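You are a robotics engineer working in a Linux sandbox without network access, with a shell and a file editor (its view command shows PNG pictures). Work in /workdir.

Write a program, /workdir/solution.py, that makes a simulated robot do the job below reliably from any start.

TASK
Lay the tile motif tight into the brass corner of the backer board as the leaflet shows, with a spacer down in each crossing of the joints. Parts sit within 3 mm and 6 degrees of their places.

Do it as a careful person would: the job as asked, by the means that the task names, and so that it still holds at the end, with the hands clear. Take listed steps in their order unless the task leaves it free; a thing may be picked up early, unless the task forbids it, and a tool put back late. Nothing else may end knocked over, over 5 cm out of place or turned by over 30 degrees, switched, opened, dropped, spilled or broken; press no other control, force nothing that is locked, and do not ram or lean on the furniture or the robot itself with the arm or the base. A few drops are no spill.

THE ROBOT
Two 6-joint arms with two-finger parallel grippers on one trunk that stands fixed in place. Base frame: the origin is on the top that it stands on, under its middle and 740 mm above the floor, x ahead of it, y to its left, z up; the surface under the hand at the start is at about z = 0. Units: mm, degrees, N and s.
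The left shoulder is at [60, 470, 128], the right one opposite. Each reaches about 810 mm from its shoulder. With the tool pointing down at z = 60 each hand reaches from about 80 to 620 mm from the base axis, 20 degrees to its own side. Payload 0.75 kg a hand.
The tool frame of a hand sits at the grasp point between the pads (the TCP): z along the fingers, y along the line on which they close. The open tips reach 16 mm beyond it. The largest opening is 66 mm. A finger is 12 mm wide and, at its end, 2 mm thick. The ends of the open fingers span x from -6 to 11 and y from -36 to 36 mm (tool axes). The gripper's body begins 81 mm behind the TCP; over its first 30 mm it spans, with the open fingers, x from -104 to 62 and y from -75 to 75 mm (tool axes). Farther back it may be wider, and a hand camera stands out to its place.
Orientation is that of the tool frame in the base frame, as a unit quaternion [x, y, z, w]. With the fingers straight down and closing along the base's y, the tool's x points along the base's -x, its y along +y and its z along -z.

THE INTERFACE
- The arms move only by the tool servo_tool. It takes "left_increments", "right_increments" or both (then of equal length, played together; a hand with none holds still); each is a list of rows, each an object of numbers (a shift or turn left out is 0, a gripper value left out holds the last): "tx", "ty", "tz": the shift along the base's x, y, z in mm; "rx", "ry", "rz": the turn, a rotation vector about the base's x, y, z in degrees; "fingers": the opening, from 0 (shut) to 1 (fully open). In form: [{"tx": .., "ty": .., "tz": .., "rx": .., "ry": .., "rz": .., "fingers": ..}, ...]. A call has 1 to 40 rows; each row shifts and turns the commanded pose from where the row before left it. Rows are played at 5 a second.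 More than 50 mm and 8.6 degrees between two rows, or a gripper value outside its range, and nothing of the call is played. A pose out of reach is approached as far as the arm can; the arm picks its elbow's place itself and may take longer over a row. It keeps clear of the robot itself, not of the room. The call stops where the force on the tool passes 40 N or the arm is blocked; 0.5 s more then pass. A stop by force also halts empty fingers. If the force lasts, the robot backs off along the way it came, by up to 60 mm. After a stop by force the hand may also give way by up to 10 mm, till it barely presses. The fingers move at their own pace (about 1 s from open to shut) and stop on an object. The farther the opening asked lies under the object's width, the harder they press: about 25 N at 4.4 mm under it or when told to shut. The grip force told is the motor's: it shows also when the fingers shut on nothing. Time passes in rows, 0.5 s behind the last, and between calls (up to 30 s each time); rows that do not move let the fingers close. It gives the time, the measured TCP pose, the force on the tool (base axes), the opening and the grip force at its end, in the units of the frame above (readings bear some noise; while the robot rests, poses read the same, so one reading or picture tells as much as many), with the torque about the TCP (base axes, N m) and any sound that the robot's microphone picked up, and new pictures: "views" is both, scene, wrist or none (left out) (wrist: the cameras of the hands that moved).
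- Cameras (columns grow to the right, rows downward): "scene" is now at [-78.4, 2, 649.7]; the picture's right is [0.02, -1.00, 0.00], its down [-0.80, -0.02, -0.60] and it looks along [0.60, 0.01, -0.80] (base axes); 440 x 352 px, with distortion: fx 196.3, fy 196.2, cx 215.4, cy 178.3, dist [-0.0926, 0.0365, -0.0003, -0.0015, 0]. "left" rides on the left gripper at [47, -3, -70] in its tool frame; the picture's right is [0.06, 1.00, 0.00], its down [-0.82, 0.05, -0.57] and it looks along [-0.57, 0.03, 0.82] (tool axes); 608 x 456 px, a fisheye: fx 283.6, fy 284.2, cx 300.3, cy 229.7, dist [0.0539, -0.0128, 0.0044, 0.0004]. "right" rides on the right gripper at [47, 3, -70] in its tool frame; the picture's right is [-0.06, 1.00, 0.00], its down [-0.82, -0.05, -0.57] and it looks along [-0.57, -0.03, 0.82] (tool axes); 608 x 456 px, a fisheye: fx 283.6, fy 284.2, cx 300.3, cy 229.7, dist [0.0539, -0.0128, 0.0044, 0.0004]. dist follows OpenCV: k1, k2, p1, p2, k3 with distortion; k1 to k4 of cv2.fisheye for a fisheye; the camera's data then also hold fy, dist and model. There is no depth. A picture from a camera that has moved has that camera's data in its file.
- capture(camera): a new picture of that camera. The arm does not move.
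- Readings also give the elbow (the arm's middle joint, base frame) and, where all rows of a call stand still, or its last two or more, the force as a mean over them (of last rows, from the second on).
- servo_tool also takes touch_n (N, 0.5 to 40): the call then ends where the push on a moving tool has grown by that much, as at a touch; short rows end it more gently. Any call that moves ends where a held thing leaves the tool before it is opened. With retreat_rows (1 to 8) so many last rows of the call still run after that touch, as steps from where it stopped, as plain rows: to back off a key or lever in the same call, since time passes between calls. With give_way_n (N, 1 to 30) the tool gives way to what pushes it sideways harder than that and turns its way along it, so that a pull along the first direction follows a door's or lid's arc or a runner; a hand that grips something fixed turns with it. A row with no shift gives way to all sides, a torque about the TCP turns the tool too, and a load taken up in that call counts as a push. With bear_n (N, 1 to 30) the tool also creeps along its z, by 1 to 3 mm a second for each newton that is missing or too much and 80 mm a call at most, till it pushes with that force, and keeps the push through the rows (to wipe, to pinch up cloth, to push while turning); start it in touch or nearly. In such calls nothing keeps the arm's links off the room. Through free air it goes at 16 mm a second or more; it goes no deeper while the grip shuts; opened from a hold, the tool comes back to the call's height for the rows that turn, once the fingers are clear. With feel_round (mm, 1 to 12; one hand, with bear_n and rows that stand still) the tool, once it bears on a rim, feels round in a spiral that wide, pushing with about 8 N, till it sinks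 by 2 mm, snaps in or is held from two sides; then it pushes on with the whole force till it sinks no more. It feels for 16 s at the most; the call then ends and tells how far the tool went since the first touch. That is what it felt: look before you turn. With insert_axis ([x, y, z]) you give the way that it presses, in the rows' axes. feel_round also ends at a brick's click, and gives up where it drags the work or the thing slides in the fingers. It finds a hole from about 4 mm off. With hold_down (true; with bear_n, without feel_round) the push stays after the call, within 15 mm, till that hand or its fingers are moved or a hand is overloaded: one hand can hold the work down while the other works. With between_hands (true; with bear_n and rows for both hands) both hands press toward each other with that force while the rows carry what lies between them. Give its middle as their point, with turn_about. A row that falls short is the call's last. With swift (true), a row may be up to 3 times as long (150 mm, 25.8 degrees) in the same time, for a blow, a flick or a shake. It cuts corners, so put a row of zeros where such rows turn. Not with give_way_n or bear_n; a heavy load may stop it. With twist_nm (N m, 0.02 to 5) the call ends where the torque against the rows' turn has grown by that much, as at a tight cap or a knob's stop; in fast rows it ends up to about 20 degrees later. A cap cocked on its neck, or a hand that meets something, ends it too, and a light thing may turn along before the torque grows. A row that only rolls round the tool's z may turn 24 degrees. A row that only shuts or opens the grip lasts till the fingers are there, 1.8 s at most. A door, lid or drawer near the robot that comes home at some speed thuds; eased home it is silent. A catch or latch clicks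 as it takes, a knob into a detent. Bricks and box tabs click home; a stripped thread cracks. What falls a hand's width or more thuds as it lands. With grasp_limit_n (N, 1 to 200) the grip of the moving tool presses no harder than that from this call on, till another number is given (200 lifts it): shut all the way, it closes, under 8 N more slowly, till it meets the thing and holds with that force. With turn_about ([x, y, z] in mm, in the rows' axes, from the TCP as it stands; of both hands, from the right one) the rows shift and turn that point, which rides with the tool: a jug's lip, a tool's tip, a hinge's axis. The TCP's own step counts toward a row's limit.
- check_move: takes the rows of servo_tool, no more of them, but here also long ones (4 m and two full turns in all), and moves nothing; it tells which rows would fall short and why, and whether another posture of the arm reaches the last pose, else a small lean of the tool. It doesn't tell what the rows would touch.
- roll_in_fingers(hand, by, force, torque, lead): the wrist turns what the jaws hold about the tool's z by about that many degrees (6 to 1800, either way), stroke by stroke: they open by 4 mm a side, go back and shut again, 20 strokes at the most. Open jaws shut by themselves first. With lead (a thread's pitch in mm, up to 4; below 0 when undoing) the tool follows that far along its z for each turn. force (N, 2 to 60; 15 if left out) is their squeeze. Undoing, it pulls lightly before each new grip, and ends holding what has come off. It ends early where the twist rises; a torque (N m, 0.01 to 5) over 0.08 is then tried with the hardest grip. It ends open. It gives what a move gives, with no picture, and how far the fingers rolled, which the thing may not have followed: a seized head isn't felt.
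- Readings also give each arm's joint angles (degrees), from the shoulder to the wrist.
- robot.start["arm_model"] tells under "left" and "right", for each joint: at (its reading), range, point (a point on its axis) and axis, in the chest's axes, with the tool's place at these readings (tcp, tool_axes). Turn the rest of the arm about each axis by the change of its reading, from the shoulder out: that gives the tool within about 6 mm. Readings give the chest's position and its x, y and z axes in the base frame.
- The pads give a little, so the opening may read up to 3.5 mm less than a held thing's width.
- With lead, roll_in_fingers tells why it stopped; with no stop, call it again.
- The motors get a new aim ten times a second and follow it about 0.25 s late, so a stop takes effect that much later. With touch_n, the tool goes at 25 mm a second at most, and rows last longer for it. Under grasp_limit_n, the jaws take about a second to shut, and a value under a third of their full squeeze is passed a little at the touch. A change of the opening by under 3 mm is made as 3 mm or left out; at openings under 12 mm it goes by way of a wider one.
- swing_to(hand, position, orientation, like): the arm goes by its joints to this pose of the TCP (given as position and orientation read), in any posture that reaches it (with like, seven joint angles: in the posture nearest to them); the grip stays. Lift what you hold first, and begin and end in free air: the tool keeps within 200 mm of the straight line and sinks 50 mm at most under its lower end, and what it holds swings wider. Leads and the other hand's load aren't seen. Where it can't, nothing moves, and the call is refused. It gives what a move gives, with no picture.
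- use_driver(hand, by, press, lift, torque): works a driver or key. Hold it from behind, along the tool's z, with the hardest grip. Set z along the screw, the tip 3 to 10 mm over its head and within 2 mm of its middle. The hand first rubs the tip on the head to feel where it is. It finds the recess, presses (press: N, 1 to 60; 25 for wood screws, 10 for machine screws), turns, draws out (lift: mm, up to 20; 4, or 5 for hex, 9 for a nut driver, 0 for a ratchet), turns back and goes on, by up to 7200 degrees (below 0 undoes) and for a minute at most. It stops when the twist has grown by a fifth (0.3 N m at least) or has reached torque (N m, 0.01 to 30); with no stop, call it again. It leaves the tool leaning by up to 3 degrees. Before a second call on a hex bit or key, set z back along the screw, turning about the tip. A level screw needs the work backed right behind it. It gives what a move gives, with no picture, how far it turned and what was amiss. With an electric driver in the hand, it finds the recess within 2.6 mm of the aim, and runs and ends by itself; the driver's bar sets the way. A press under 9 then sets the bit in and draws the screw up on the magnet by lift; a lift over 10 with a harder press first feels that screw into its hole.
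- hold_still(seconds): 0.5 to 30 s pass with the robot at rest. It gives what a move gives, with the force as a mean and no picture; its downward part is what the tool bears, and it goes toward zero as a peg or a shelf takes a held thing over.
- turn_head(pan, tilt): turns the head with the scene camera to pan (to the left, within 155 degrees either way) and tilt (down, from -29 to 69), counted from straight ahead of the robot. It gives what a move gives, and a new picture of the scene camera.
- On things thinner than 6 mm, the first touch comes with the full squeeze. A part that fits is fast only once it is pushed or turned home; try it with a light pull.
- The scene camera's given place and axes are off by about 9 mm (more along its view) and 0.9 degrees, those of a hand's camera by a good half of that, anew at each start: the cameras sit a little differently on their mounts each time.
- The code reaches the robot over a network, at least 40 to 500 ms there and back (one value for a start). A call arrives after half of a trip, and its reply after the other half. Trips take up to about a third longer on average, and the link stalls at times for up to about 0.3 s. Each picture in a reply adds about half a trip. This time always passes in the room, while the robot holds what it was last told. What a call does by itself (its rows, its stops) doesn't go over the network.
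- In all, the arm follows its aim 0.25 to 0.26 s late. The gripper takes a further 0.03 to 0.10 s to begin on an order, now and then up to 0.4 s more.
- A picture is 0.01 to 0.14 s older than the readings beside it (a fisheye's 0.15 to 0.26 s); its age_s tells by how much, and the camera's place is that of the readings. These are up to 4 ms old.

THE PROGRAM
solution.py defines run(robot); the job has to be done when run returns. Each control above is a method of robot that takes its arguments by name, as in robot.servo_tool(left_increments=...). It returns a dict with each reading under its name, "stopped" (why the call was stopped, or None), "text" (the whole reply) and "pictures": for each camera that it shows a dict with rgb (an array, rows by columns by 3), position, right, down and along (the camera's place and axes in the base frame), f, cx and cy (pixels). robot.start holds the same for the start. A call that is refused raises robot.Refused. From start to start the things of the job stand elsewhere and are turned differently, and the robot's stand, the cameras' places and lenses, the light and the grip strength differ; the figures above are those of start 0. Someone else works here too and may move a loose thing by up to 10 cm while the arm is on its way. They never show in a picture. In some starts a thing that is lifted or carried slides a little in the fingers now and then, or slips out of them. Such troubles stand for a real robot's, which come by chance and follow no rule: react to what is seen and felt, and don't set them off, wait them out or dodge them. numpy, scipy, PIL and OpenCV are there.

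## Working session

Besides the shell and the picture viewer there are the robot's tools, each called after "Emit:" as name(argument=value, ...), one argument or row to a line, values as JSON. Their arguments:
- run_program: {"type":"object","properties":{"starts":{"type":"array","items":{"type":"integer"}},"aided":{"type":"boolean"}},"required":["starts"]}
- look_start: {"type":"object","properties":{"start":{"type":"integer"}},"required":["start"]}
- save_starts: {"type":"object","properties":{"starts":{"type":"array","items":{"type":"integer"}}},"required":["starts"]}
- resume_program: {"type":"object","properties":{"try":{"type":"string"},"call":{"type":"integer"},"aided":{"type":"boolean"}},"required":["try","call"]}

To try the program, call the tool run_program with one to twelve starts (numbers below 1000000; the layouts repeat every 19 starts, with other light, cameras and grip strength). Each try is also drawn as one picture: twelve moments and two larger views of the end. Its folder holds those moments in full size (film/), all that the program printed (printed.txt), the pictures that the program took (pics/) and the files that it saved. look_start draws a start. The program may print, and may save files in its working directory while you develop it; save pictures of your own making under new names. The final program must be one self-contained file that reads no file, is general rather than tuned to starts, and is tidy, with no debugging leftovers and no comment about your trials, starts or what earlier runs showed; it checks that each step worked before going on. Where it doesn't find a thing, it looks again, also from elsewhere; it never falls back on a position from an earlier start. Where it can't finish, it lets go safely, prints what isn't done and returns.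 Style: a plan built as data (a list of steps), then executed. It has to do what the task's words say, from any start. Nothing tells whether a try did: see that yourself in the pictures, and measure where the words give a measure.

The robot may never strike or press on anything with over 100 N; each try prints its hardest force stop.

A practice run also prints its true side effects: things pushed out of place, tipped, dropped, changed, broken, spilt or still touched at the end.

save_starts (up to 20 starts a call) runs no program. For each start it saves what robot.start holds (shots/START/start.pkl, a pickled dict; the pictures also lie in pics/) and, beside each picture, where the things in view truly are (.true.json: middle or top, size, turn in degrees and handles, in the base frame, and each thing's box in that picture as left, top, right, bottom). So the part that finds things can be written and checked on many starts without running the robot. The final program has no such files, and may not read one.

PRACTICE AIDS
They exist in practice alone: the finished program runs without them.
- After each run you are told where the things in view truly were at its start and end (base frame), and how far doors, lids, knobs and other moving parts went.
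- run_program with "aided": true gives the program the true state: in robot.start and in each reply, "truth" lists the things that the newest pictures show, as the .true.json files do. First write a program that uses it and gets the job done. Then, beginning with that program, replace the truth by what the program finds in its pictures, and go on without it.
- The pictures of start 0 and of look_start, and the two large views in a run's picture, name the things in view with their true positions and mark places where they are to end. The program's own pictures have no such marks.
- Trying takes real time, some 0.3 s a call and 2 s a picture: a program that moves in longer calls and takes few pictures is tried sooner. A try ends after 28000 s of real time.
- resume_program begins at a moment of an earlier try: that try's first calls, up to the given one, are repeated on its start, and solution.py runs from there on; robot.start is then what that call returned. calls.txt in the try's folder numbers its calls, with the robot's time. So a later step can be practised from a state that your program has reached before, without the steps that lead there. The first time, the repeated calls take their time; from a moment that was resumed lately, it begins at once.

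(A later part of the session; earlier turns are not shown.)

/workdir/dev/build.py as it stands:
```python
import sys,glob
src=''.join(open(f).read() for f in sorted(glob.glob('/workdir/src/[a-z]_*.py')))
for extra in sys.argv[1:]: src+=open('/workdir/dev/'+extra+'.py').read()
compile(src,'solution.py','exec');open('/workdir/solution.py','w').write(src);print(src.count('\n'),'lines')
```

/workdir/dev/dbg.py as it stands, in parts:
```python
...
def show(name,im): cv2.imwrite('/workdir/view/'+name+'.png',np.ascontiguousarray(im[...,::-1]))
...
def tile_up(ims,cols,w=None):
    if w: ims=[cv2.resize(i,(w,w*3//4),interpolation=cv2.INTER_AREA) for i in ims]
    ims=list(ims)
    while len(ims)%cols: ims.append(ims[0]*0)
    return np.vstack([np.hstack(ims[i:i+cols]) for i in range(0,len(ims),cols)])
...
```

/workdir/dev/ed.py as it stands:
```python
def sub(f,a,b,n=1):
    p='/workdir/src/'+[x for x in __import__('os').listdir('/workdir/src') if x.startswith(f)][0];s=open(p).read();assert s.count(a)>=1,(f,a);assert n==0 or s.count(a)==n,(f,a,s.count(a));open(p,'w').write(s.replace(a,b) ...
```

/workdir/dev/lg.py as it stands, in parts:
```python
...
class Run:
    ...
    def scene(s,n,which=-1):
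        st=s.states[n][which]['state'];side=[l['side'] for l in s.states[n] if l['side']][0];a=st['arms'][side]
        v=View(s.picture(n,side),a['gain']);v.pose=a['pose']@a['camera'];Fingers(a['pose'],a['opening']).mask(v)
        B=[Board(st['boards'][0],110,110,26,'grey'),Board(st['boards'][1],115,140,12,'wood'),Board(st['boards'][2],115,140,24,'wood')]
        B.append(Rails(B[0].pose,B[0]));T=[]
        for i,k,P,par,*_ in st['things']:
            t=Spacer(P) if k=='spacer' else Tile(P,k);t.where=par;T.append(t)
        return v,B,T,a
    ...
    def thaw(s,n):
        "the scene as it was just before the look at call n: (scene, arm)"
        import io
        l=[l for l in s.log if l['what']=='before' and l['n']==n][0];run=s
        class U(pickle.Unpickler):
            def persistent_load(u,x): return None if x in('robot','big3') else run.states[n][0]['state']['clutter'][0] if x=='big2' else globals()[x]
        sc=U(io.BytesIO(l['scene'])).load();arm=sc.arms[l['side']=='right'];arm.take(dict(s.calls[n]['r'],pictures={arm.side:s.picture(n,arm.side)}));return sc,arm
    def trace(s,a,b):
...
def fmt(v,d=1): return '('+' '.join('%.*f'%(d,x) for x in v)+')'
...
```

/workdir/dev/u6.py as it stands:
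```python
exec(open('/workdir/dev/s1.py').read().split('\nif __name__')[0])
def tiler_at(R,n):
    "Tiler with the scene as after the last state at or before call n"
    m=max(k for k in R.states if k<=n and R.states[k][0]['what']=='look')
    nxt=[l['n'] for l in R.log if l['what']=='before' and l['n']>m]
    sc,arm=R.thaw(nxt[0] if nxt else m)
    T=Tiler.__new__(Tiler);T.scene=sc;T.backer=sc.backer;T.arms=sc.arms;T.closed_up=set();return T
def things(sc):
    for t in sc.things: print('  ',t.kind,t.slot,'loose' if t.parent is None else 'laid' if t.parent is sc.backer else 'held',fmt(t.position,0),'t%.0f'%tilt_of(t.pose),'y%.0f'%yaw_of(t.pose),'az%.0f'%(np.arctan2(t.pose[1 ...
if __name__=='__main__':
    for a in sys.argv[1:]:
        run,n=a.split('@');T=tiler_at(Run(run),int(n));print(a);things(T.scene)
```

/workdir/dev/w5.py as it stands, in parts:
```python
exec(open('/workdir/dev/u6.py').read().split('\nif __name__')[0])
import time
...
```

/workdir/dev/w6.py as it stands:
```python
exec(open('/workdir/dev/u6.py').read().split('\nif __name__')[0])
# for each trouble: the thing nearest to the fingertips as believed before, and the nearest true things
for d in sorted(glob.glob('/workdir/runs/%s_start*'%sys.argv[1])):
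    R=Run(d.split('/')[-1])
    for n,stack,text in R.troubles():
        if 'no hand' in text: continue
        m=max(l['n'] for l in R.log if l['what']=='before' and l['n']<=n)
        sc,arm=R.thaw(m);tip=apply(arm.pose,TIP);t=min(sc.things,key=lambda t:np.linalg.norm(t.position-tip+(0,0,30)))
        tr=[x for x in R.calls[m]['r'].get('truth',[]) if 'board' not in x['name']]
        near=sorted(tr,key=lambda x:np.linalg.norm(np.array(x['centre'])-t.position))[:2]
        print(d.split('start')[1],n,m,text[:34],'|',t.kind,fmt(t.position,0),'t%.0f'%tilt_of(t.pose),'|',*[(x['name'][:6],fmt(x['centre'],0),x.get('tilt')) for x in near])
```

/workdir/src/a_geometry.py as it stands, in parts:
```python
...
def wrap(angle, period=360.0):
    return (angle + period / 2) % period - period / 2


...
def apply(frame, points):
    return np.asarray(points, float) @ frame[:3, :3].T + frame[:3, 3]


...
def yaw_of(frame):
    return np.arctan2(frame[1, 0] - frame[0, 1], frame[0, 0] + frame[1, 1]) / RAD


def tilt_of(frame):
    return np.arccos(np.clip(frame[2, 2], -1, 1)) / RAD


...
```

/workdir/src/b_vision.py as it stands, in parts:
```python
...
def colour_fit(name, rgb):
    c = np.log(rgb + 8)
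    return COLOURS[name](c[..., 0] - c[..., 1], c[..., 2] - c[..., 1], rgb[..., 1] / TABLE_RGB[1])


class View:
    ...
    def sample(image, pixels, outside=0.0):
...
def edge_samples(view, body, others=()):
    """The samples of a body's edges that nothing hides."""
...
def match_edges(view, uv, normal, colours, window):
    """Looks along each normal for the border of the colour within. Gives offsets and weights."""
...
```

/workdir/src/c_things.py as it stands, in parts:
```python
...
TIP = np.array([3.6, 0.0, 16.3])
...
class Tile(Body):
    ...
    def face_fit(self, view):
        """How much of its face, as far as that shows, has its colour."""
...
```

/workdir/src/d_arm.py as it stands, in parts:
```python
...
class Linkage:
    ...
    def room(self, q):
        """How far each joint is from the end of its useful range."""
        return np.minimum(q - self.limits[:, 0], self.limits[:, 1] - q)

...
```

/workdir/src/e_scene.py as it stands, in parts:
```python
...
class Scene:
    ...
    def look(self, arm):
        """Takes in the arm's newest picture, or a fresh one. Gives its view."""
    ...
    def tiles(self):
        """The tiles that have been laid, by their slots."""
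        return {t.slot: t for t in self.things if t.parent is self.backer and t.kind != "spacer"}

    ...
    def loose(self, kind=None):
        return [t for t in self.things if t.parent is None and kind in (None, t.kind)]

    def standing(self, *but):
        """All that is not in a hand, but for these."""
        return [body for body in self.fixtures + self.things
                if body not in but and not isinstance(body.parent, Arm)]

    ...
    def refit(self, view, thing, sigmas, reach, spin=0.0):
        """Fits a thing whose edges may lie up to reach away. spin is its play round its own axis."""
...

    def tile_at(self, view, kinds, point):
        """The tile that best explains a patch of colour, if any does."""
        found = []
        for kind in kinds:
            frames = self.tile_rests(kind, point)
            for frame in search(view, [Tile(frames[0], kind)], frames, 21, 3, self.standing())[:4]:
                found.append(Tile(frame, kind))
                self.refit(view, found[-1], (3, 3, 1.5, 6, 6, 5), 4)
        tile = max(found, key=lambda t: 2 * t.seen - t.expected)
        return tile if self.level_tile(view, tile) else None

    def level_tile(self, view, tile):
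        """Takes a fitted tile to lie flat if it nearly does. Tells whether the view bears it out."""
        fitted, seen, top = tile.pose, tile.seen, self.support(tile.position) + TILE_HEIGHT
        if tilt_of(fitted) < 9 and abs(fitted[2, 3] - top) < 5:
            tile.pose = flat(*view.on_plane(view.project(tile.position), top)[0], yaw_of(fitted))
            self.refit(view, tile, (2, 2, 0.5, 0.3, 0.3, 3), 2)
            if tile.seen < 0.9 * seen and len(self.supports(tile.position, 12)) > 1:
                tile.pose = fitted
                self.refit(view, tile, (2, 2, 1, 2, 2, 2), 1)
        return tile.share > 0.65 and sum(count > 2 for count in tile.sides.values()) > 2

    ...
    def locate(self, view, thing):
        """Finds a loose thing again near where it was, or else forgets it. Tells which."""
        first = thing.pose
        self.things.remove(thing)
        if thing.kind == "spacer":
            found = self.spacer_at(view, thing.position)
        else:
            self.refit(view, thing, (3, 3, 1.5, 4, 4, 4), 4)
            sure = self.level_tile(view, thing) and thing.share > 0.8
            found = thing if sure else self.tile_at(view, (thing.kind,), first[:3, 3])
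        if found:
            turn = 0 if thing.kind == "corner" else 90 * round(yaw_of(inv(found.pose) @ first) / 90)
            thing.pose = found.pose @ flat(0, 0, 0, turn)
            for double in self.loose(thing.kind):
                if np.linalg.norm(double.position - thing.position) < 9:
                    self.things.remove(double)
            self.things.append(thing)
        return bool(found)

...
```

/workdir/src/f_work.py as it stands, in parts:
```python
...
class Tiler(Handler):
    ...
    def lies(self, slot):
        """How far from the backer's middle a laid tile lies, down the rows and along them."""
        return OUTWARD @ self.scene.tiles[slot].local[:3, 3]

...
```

View /workdir/view/a.png

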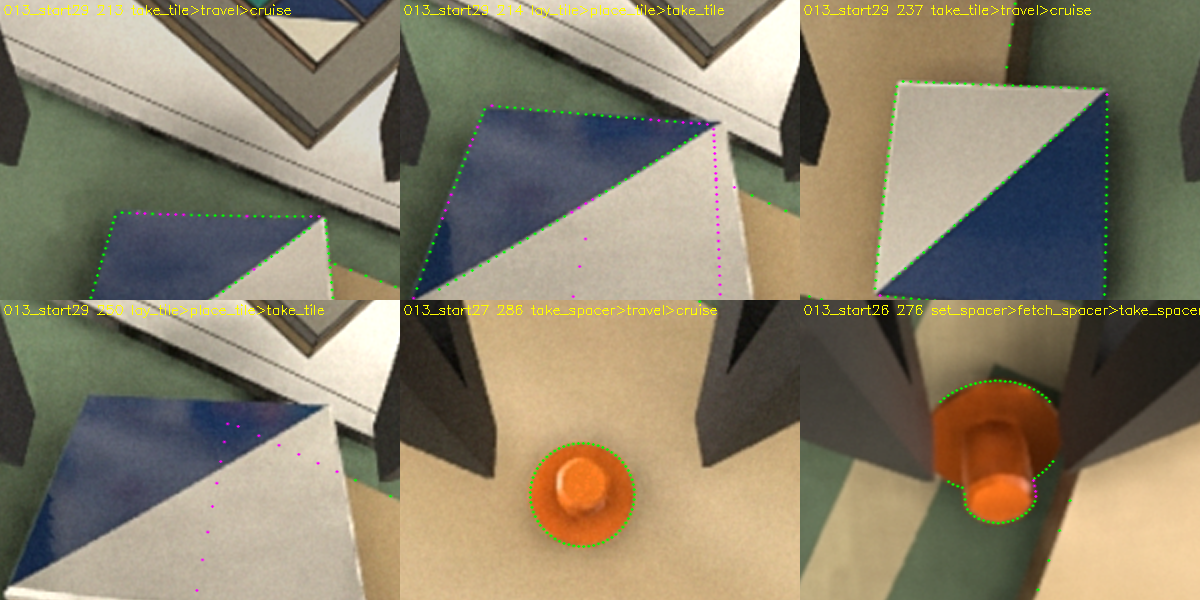

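```bash
cd /workdir && cat dev/s1.py | head -40; cat > dev/w7.py <<'EOF'
exec(open('/workdir/dev/u6.py').read().split('\nif __name__')[0])
def replay(R,n,kind):
    sc,arm=R.thaw(n);view=sc.look(arm);tip=apply(arm.pose,TIP);t=min(sc.loose(kind),key=lambda t:np.linalg.norm(t.position-tip+(0,0,30)))
    return sc,arm,view,t
def draw(view,sc,things,z=1):
    im=cv2.resize(np.clip(view.rgb,0,255).astype('uint8'),None,fx=z,fy=z)
    for b in things:
        P,uv,nr,c,nm=edge_samples(view,b,sc.standing());o,w=match_edges(view,uv,nr,c,2)
        for p,oo,ww in zip(uv,o,w): cv2.circle(im,tuple((((p+.5)*z-.5)*16).astype(int)),13,(0,255,0) if ww>.3 and abs(oo)<1.2 else (255,0,255),-1,cv2.LINE_AA,4)
    return im[::-1,::-1].copy()
if __name__=='__main__':
  ims=[]
  for a in sys.argv[1:]:
    run,n,kind=a.split('@');R=Run(run);sc,arm,view,t=replay(R,int(n),kind)
    print(a,'before',fmt(t.position),'t%.0f'%tilt_of(t.pose),[(b.seen,b.expected) for b in sc.fixtures]);ims.append(draw(view,sc,[t]+sc.fixtures))
    ok=sc.locate(view,t);print(ok,fmt(t.position),'t%.0f'%tilt_of(t.pose),t.seen,t.expected,t.sides,t.match);ims.append(draw(view,sc,[t]))
  show('a',tile_up(ims,2))
EOF
python3 dev/w7.py 013:29@214@corner 013:29@250@corner 013:27@286@spacer
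```

```text
exec(open('/workdir/dev/lg.py').read().split('if __name__')[0])
def true_backer(R,n):
    for k in sorted(R.calls,key=lambda k:abs(k-n)):
        for t in R.calls[k]['r'].get('truth') or []:
            if t['name']=='backer board': return flat(*t['centre'][:2],0,t['yaw'])
def true_spacer(R,n,c):
    T=[t for t in R.calls[n]['r'].get('truth') or [] if t['name']=='tile spacer']
    return min(T,key=lambda t:np.linalg.norm(c-t['centre'])) if T else None
if __name__=='__main__':
  for d in sorted(glob.glob('/workdir/runs/%s_start*'%sys.argv[1])):
    R=Run(d.split('/')[-1]);last=None
    for n,l in R.calls.items():
        if n not in R.states or not l['stack'] or not l['stack'][0].startswith('set_spacer') or len(l['stack'])>1: continue
        st=R.states[n][0]['state'];side=R.states[n][0]['side'];H=[t for t in st['things'] if t[3]==side]
        if not H or H[0][0]==last and n<ln+12: continue
        last=H[0][0];ln=n;P=true_backer(R,n)@inv(st['boards'][0]);S=P@H[0][2];c=apply(S,(0,0,5));t=true_spacer(R,n,c)
        if not t: continue
        eye=(P@st['arms'][side]['pose']@st['arms'][side]['camera'])[:3,3];f=unit((c-eye)*(1,1,0));e=c-t['centre']
        print(d.split('start')[1],n,side[0],'fwd %.1f lat %.1f up %.1f'%(e@f,e@np.cross(UP,f),e[2]),'yaw %.0f'%wrap(yaw_of(S)-t['yaw'],90),'tilt',t['tilt'],'truez',t['centre'][2]-5,'elev %.0f'%(np.arcsin(unit(eye-c)[2])/RAD),'m%.2f'%H[0][6],'B%d/%d'%tuple(np.add(st['shares'][0],st['shares'][3])),'local',fmt((inv(st['arms'][side]['pose'])@H[0][2])[:3,3]))
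013:29@214@corner before (410.9 370.5 20.7) t28 [(0, 0), (43, 48), (0, 0), (0, 0)]
True (416.7 370.5 12.7) t25 104 166 {np.str_('2'): 11, np.str_('1'): 12, np.str_('split'): 29, np.str_('3'): 24, np.str_('0'): 28} 0.6265060240963856
013:29@250@corner before (411.2 372.5 19.9) t26 [(0, 0), (45, 47), (0, 0), (0, 0)]
False (412.2 372.1 19.2) t26 103 167 {np.str_('2'): 7, np.str_('1'): 19, np.str_('split'): 30, np.str_('3'): 23, np.str_('0'): 24} 0.6167664670658682
013:27@286@spacer before (376.9 -179.6 24.0) t0 [(43, 44), (0, 0), (56, 56), (59, 59)]
False (376.9 -179.6 24.0) t0 19 26 {np.str_('knob 0'): 1, np.str_('disc -2'): 5, np.str_('knob -2'): 2, np.str_('disc 1'): 7, np.str_('disc 0'): 3, np.str_('blade y -2'): 1, np.str_('knob -1'): 0, np.str_('blade y 0'): 0} 0.7892585889198582
```

View /workdir/view/a.png

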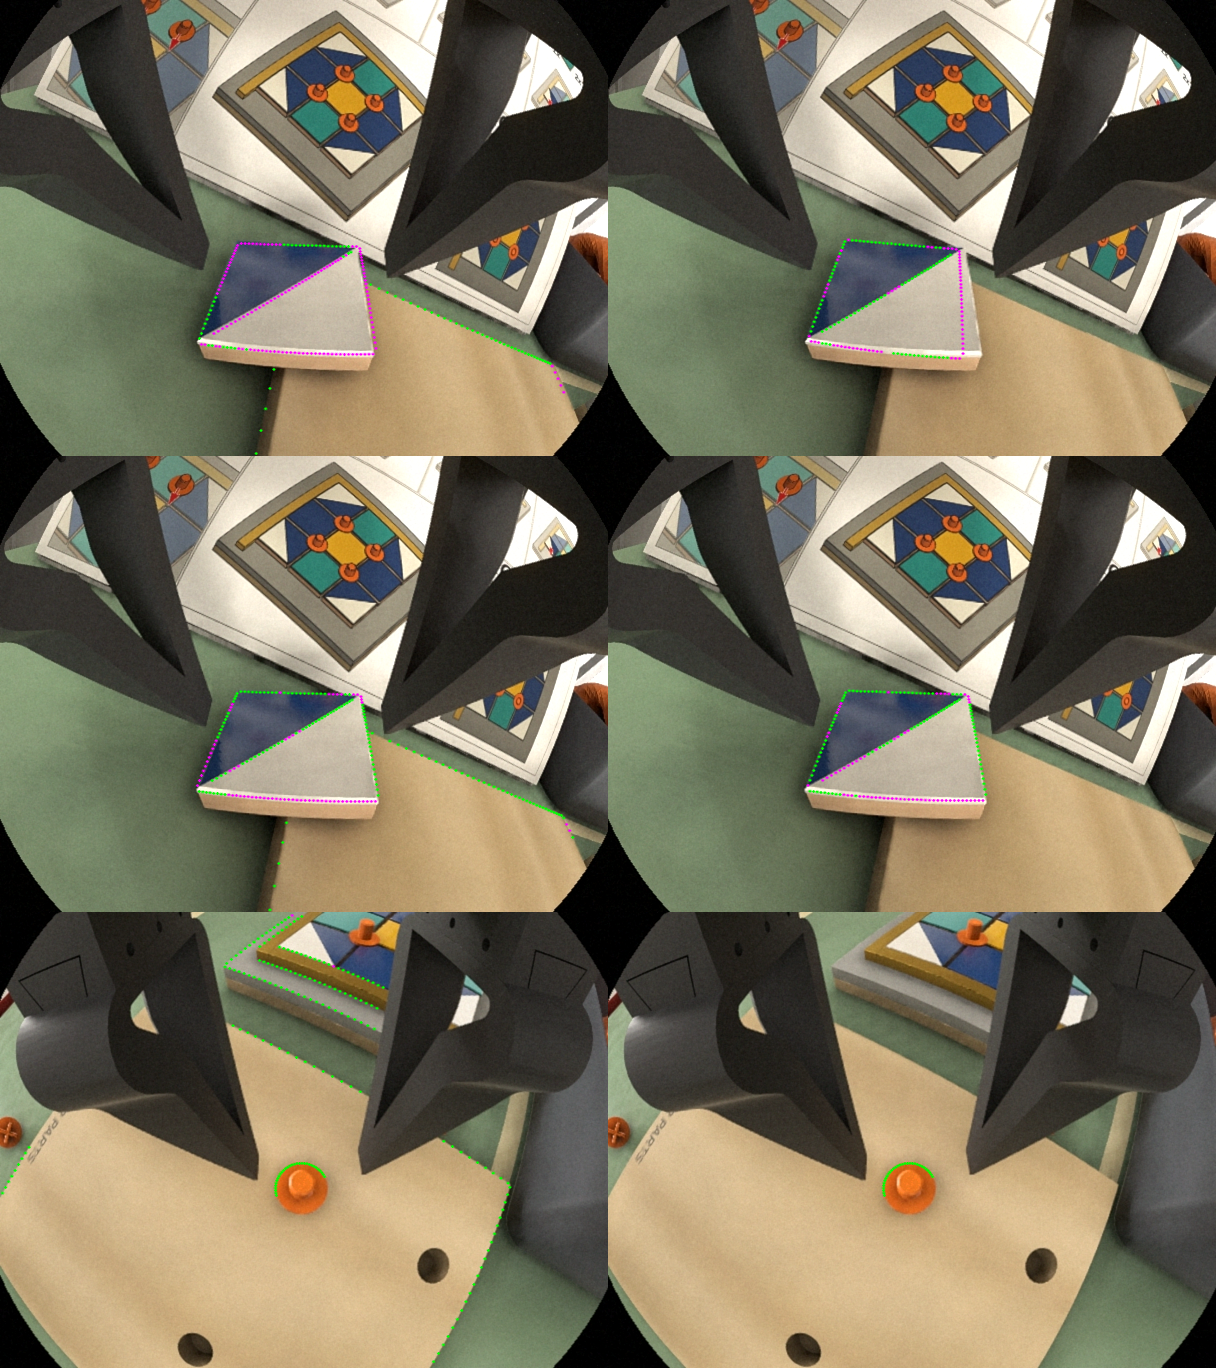

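```bash
cd /workdir && cat > /tmp/e3.py <<'EOF'
exec(open('/workdir/dev/ed.py').read())
sub('e','''    def tile_at(self, view, kinds, point):
        """The tile that best explains a patch of colour, if any does."""
        found = []
''','''    def tile_at(self, view, kinds, point, known=None):
        """The tile that best explains a patch of colour, if any does. A known one has a head start."""
        def credit(tile):
            sunk = max(-2.5 - self.room(apply(tile.pose, tile.hull)), 0)
            return 2 * tile.seen - tile.expected * (1 + 0.05 * sunk - 0.1 * (tile is known))

        found = [known] if known else []
''')
sub('e','''        tile = max(found, key=lambda t: 2 * t.seen - t.expected)
''','''        tile = max(found, key=credit)
''')
sub('e','''        return tile.share > 0.65 and sum(''','''        least = 0.55 if tile.face_fit(view) > 0.8 else 0.65
        return tile.share > least and sum(''')
sub('e','''self.tile_at(view, (thing.kind,), first[:3, 3])''','''self.tile_at(view, (thing.kind,), first[:3, 3], thing)''')
EOF
python3 /tmp/e3.py && python3 dev/build.py && python3 dev/w7.py 013:29@214@corner 013:29@250@corner 013:30@151@yellow 013:30@206@yellow 013:28@13@corner 013:30@109@blue 013:36@143@corner 013:27@199@teal 013:25@197@corner | cut -c1-110; sed -n 1,30p dev/u5.py
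```

```text
2231 lines
013:29@214@corner before (410.9 370.5 20.7) t28 [(0, 0), (43, 48), (0, 0), (0, 0)]
False (411.4 371.0 20.3) t26 104 166 {np.str_('split'): 29, np.str_('3'): 24, np.str_('2'): 11, np.str_('0'): 
013:29@250@corner before (411.2 372.5 19.9) t26 [(0, 0), (45, 47), (0, 0), (0, 0)]
False (412.2 372.1 19.2) t26 103 167 {np.str_('split'): 30, np.str_('3'): 23, np.str_('2'): 7, np.str_('0'): 2
013:30@151@yellow before (152.6 327.8 15.2) t23 [(0, 0), (45, 49), (0, 0), (0, 0)]
False (151.4 329.4 15.4) t24 19 80 {np.str_('0'): 0, np.str_('3'): 3, np.str_('2'): 16, np.str_('1'): 0} 0.237
013:30@206@yellow before (151.3 330.4 16.4) t21 [(21, 21), (40, 43), (0, 0), (20, 39)]
False (151.7 332.3 16.3) t21 5 68 {np.str_('0'): 0, np.str_('3'): 3, np.str_('2'): 2, np.str_('1'): 0} 0.07352
013:28@13@corner before (390.3 228.5 22.0) t0 [(0, 0), (90, 94), (0, 0), (0, 0)]
False (390.3 228.5 22.0) t0 0 138 {np.str_('split'): 0, np.str_('3'): 0, np.str_('2'): 0, np.str_('0'): 0, np.
013:30@109@blue before (309.6 246.0 21.8) t0 [(106, 122), (30, 60), (47, 68), (76, 115)]
False (309.6 246.1 22.0) t0 0 104 {np.str_('0'): 0, np.str_('3'): 0, np.str_('2'): 0, np.str_('1'): 0} 0.0
013:36@143@corner before (389.0 260.6 22.2) t0 [(10, 10), (52, 54), (0, 0), (2, 4)]
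False (389.1 260.6 22.0) t0 0 139 {np.str_('split'): 0, np.str_('3'): 0, np.str_('2'): 0, np.str_('0'): 0, np.
013:27@199@teal before (361.2 332.8 21.7) t0 [(0, 0), (65, 72), (0, 0), (0, 0)]
False (361.1 332.7 22.0) t0 0 100 {np.str_('0'): 0, np.str_('3'): 0, np.str_('2'): 0, np.str_('1'): 0} 0.0
013:25@197@corner before (152.8 263.2 21.4) t19 [(43, 45), (101, 124), (16, 18), (14, 58)]
False (152.8 263.2 21.4) t19 0 129 {np.str_('split'): 0, np.str_('3'): 0, np.str_('2'): 0, np.str_('0'): 0, np
# replays the first survey of logged runs with the current code
exec(open('/workdir/dev/s1.py').read().split('\nif __name__')[0])
def replay(R,last=40):
    class Rb: start=dict(R.start,pictures={d:R.picture(0,d) for d in('left','right')})
    sc=Scene(Rb);out=[]
    for n,l in R.calls.items():
        if l['stack'][0] not in('free_hands','find_boards','survey') or n>last: break
        if l['name']=='capture': sc.find_boards(R.picture(n,'scene'));continue
        arm=sc.arms['right_increments' in l['kw']]
        arm.take(dict(l['r'],pictures={arm.side:R.picture(n,arm.side)} if n in R.files else None))
        if n in R.files:
            v=sc.look(arm);out.append('%d/%d'%tuple(np.sum([(b.seen,b.expected) for b in sc.fixtures],0)));sc.update(v)
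    return sc,out,n
if __name__=='__main__':
  for d in sorted(glob.glob('/workdir/runs/%s_start*'%sys.argv[1]))[int(sys.argv[2])::2]:
    R=Run(d.split('/')[-1]);sc,out,n=replay(R);T=true_backer(R,n);P=T@inv(sc.backer.pose)
    truth={(t['name'],tuple(t['centre'])):t for k in range(1,n) for t in R.calls[k]['r'].get('truth') or [] if t['name'].endswith((' tile','spacer'))}
    E=[]
    for t in sc.things:
        c=apply(P@t.pose,(0,0,5 if t.kind=='spacer' else -5));u=min(truth.values(),key=lambda u:np.linalg.norm(c-u['centre']));e=np.linalg.norm(c-u['centre'])
        if e>6 or abs(tilt_of(t.pose)-u['tilt'])>8: E.append('%s e%.0f t%.0f/%d'%(t.kind,e,tilt_of(t.pose),u['tilt']))
    print(d[-7:],' '.join(out),fmt((sc.backer.position-T[:3,3])[:2],0),'tiles',sum(t.kind!='spacer' for t in sc.things),'sp',len(sc.loose('spacer')),E)
```

```bash
cd /workdir && cat > /tmp/q.py <<'EOF'
exec(open('/workdir/dev/w7.py').read().split('\nif __name__')[0])
R=Run('013:29');sc,arm,view,t=replay(R,250,'corner');sc.things.remove(t)
sc.refit(view,t,(3,3,1.5,4,4,4),4);print(t.face_fit(view),t.share,view.gain)
P,uv,nr,c,nm=edge_samples(view,t,sc.standing())
o,w=match_edges(view,uv,nr,c,5)
for name in sorted(set(nm)):
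    s=nm==name;print(name,' '.join('%.0f/%.0f'%(a,b*9) for a,b in zip(o[s][::2],w[s][::2])))
i=np.where(nm=='2')[0][20]
for k in range(-9,10): 
    rgb=view.sample(view.rgb,(uv[i]+k*nr[i])[None,None])[0,0];print(k,rgb.round(),'%.2f'%colour_fit('white',rgb))
EOF
python3 /tmp/q.py
```

```text
0.6051548715068783 0.6167664670658682 [ 1.02  1.02  1.00]
0 -4/0 -1/9 1/1 -6/0 -0/3 -1/9 -1/9 -1/9 -0/9 -0/7 -0/5 0/9 0/9 0/9 -0/9
1 -0/9 -0/9 -0/1 1/0 1/9 0/9 1/9 1/9 -0/9 -0/9 -0/9 -0/9 -0/9
2 -0/9 -0/9 0/9 0/9 3/9 3/9 3/9 3/9 3/9 3/9 3/9 3/9 4/9 4/9 4/9 4/9 4/9 4/9 4/9 4/9 4/9 4/9
3 0/9 0/9 0/9 -0/9 0/9 0/9 0/9 0/9 0/9 -0/9 0/9 -0/9 -2/0
split 0/9 0/9 -0/9 -0/9 -0/9 -0/9 -0/9 -1/9 -1/9 -1/2 -1/3 -1/0 -1/4 -1/4 -1/9 -1/9 -1/9 -2/7 -2/2 -2/9 -2/9
-9 [ 184.00  175.00  157.00] 0.75
-8 [ 182.00  171.00  153.00] 0.72
-7 [ 179.00  169.00  151.00] 0.70
-6 [ 176.00  166.00  147.00] 0.68
-5 [ 179.00  169.00  150.00] 0.70
-4 [ 197.00  185.00  166.00] 0.82
-3 [ 230.00  219.00  199.00] 1.00
-2 [ 233.00  222.00  203.00] 1.00
-1 [ 230.00  222.00  202.00] 1.00
0 [ 229.00  220.00  200.00] 1.00
1 [ 233.00  221.00  199.00] 1.00
2 [ 233.00  216.00  191.00] 1.00
3 [ 217.00  194.00  162.00] 0.65
4 [ 199.00  165.00  128.00] 0.00
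5 [ 194.00  158.00  118.00] 0.00
6 [ 201.00  162.00  120.00] 0.00
7 [ 202.00  163.00  120.00] 0.00
8 [ 201.00  159.00  116.00] 0.00
9 [ 198.00  156.00  114.00] 0.00
```

```bash
cd /workdir && cat > /tmp/e4.py <<'EOF'
exec(open('/workdir/dev/ed.py').read())
sub('e','''        return tile if self.level_tile(view, tile) else None
''','''        return tile if self.level_tile(view, tile) > (0.55 if known else 0.65) else None
''')
sub('e','''        """Takes a fitted tile to lie flat if it nearly does. Tells whether the view bears it out."""''','''        """Takes a fitted tile to lie flat if it nearly does. Tells how well the view bears it out."""''')
sub('e','''        least = 0.55 if tile.face_fit(view) > 0.8 else 0.65
        return tile.share > least and sum(count > 2 for count in tile.sides.values()) > 2
''','''        return tile.share if sum(count > 2 for count in tile.sides.values()) > 2 else 0
''')
sub('e','''            sure = self.level_tile(view, thing) and thing.share > 0.8
''','''            sure = self.level_tile(view, thing) > 0.8
''')
EOF
python3 /tmp/e4.py && python3 dev/build.py && python3 dev/w7.py 013:29@214@corner 013:29@250@corner | cut -c1-90; cat > dev/w8.py <<'EOF'
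# how often each skill needed more than one go, and how long the phases took
exec(open('/workdir/dev/u6.py').read().split('\nif __name__')[0])
import collections
for d in sorted(glob.glob('/workdir/runs/%s_start*'%sys.argv[1])):
    R=Run(d.split('/')[-1]);c=collections.Counter();last=[];F=[]
    for n,l in R.calls.items():
        st=[s.split()[0] for s in l['stack']]
        for k in('push_tile','drag_tile','study','set_down','sink','take_spacer','take_tile'):
            if k in st and k not in last: c[k]+=1
        last=st
        if l['name']=='servo_tool':
            side='left' if 'left_increments' in l['kw'] else 'right';F.append((np.linalg.norm(l['r'][side+'_wrist_force']),n,st[-1]))
    sk=[sum(1 for l in R.calls.values() if l['stack'][0]==s and any(x.startswith('sink') for x in l['stack'])) for s in sorted({l['stack'][0] for l in R.calls.values() if l['stack'][0].startswith('set_sp')})]
    print(d.split('start')[1],dict(c),'sink calls',sk,'maxF %.0f %d %s'%max(F))
EOF
python3 dev/w8.py 013
```

```text
2230 lines
013:29@214@corner before (410.9 370.5 20.7) t28 [(0, 0), (43, 48), (0, 0), (0, 0)]
True (411.4 371.0 20.3) t26 104 166 {np.str_('split'): 29, np.str_('1'): 12, np.str_('2'):
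013:29@250@corner before (411.2 372.5 19.9) t26 [(0, 0), (45, 47), (0, 0), (0, 0)]
True (412.2 372.1 19.2) t26 103 167 {np.str_('split'): 30, np.str_('1'): 19, np.str_('2'):
19 {'take_tile': 10, 'push_tile': 10, 'take_spacer': 5, 'sink': 4} sink calls [2, 3, 2, 2] maxF 14 9 cruise
20 {'take_tile': 11, 'push_tile': 10, 'take_spacer': 4, 'sink': 4, 'drag_tile': 1} sink calls [11, 10, 10, 5] maxF 15 327 stroke
23 {'take_tile': 9, 'push_tile': 10, 'study': 3, 'take_spacer': 5, 'sink': 4, 'set_down': 1} sink calls [4, 6, 3, 3] maxF 14 189 close_on
24 {'take_tile': 10, 'push_tile': 10, 'take_spacer': 6, 'sink': 4, 'study': 1, 'set_down': 2} sink calls [3, 3, 4, 3] maxF 14 94 close_on
25 {'take_tile': 11, 'push_tile': 10, 'take_spacer': 6, 'sink': 4, 'study': 2, 'set_down': 2} sink calls [2, 3, 3, 4] maxF 13 186 push_tile
26 {'take_tile': 9, 'push_tile': 10, 'drag_tile': 1, 'take_spacer': 6, 'sink': 4, 'study': 2, 'set_down': 1} sink calls [2, 3, 2, 2] maxF 16 41 close_on
27 {'take_tile': 10, 'push_tile': 10, 'take_spacer': 6, 'sink': 4, 'study': 1, 'set_down': 1} sink calls [3, 2, 2, 3] maxF 15 283 let_go
28 {'take_tile': 10, 'push_tile': 10, 'take_spacer': 5, 'sink': 4, 'study': 1, 'set_down': 1} sink calls [3, 2, 3, 3] maxF 14 361 cruise
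29 {'take_tile': 12, 'push_tile': 10, 'study': 5, 'take_spacer': 7, 'sink': 4, 'set_down': 3, 'drag_tile': 2} sink calls [8, 6, 9, 7] maxF 23 218 close_on
30 {'take_tile': 5, 'push_tile': 4, 'study': 7} sink calls [] maxF 12 164 cruise
36 {'take_tile': 10, 'push_tile': 10, 'take_spacer': 6, 'sink': 4, 'study': 1, 'set_down': 1} sink calls [2, 2, 2, 2] maxF 16 73 close_on
37 {'take_tile': 9, 'push_tile': 10, 'take_spacer': 5, 'sink': 4, 'study': 1, 'set_down': 1} sink calls [2, 2, 2, 3] maxF 14 4 cruise
```

```bash
cd /workdir && cat > /tmp/q.py <<'EOF'
exec(open('/workdir/dev/u6.py').read().split('\nif __name__')[0])
for s in (20,26,29):
    R=Run('013:%d'%s)
    ns=[n for n,l in R.calls.items() if any(x.startswith('drag_tile') for x in l['stack'])]
    print(s,ns,{x for n in ns for x in R.calls[n]['stack'] if x.startswith(('drag','set_sp'))})
    T=tiler_at(R,ns[0]-1)
    for i in range(3): print('   ',*[fmt(T.lies((i,j))-53*(np.array((i,j))-1))+'%+.1f'%wrap(yaw_of(T.scene.tiles[i,j].local),90) for j in range(3)])
R=Run('013:20');ns=[n for n,l in R.calls.items() if any(x.startswith('sink') for x in l['stack'])];R.trace(ns[0]-1,ns[10]+2)
EOF
python3 /tmp/q.py | cut -c1-150
```

```text
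20 [322, 323, 324, 325, 326, 327, 328] {'set_spacer (1, 0)', 'drag_tile (1, 1) 1'}
    (-0.3 -0.6)+0.4 (-0.1 -0.5)-0.0 (0.0 1.5)-0.4
    (-0.0 0.2)+0.3 (0.2 -0.7)-0.7 (0.7 1.3)-0.0
    (1.9 0.4)-1.3 (1.3 -0.2)-0.2 (1.6 1.3)-0.5
26 [238, 239, 240, 241] {'set_spacer (0, 0)', 'drag_tile (0, 1) 1'}
    (-1.4 0.7)-0.3 (-0.5 -1.1)-0.9 (-0.9 1.7)-0.1
    (-0.0 -0.8)-0.5 (-0.2 0.1)-0.1 (0.1 1.4)-0.2
    (1.5 -0.4)-0.0 (0.7 0.8)-0.1 (-0.2 1.6)+0.5
29 [334, 335, 336, 337, 338, 369, 370, 371, 372] {'set_spacer (1, 0)', 'drag_tile (1, 1) 0', 'drag_tile (1, 2) 0', 'set_spacer (1, 1)'}
    (-1.0 -0.9)-0.2 (-0.6 0.5)-0.1 (-0.3 1.9)+0.2
    (2.6 -1.0)-0.6 (3.1 0.6)+0.4 (1.1 2.2)-0.2
    (1.5 -0.6)-0.1 (2.4 0.3)-0.3 (1.6 0.9)-0.1
290 r cruise r14 o10.6 g24 F(-3 -3 0) tip(-32.3 27.8 65.5) B56/102 sp/r(-29.1 27.3 58.7) y0.3 t1.0 75/76 m0.96
291 r lower r5 o10.6 g24 F(0 1 2) tip(-30.6 29.6 52.2) B33/51 sp/r(-27.5 29.2 45.4) y-0.4 t1.2 71/76 m0.94
292 r lower r3 o10.6 g24 F(-4 -4 0) tip(-34.6 30.5 55.5) B36/70 sp/r(-31.5 30.1 48.7) y0.1 t0.7 74/76 m0.96
293 r lower r4 o10.6 g24 F(-3 -4 4) tip(-32.4 26.9 50.4) B35/62 sp/r(-29.2 26.1 43.7) y-1.1 t2.2 65/76 m0.92
294 r lower r3 o10.6 g23 F(5 6 0) tip(-31.5 26.4 50.1) B30/52 sp/r(-28.3 25.9 43.3) y0.0 t0.2 61/76 m0.90
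295 r lower r3 o10.6 g24 F(-4 -3 -1) tip(-29.1 30.2 52.7) B33/59 sp/r(-25.9 29.7 46.0) y-0.1 t0.5 71/76 m0.95
296 r lower r3 o10.6 g24 F(2 2 1) tip(-30.3 28.1 53.6) B38/63 sp/r(-27.0 27.6 46.9) y0.3 t0.6 68/76 m0.93
297 r sink r5 o10.6 g24 F(1 -1 10) tip(-30.1 27.4 48.4) B32/47 sp/r(-27.0 27.0 41.6) y0.1 t1.4 66/76 m0.92
298 r sink r3 o10.6 g24 F(-4 -3 -1) 
299 r lower r3 o10.6 g24 F(3 2 1) tip(-30.4 28.6 53.6) B34/64 sp/r(-27.2 28.1 46.9) y0.2 t0.5 70/76 m0.94
300 r lower r3 o10.6 g24 F(2 3 0) tip(-29.7 27.4 52.2) B38/60 sp/r(-26.5 26.9 45.5) y0.0 t0.2 70/76 m0.94
301 r sink r4 o10.6 g24 F(-2 -4 10) tip(-30.1 27.4 43.1) B29/46 sp/r(-26.9 26.9 36.4) y0.1 t0.1 59/70 m0.90
302 r let_go r2 o21.4 g0 F(-3 -2 7) 
303 r let_go r8 o21.8 g0 F(1 0 -3) tip(-31.1 27.4 60.3) B45/101 sp/b(-27.1 26.9 36.5) y0.0 t0.5 59/70 m0.90
```

```bash
cd /workdir && (timeout 280 python3 dev/mock.py 11 4 2>&1 | tail -20) && rm -rf old/src_014 && cp -r src old/src_014 && python3 dev/build.py harness
```

```text
11 sim 619 s, 316 calls, 198 pics, cpu 12 lc18 lt0 rc0 lb0 ly18 rb0 lc0 rt0 lc0 rs0 rs0 rs0 rs116 rs54
4 sim 669 s, 330 calls, 207 pics, cpu 14 lc0 rt0 rc0 lb22 ly0 rb0 lc0 lt0 rc0 rs0 rs0 rs54 rs54 rs116 rs54
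2294 lines
```

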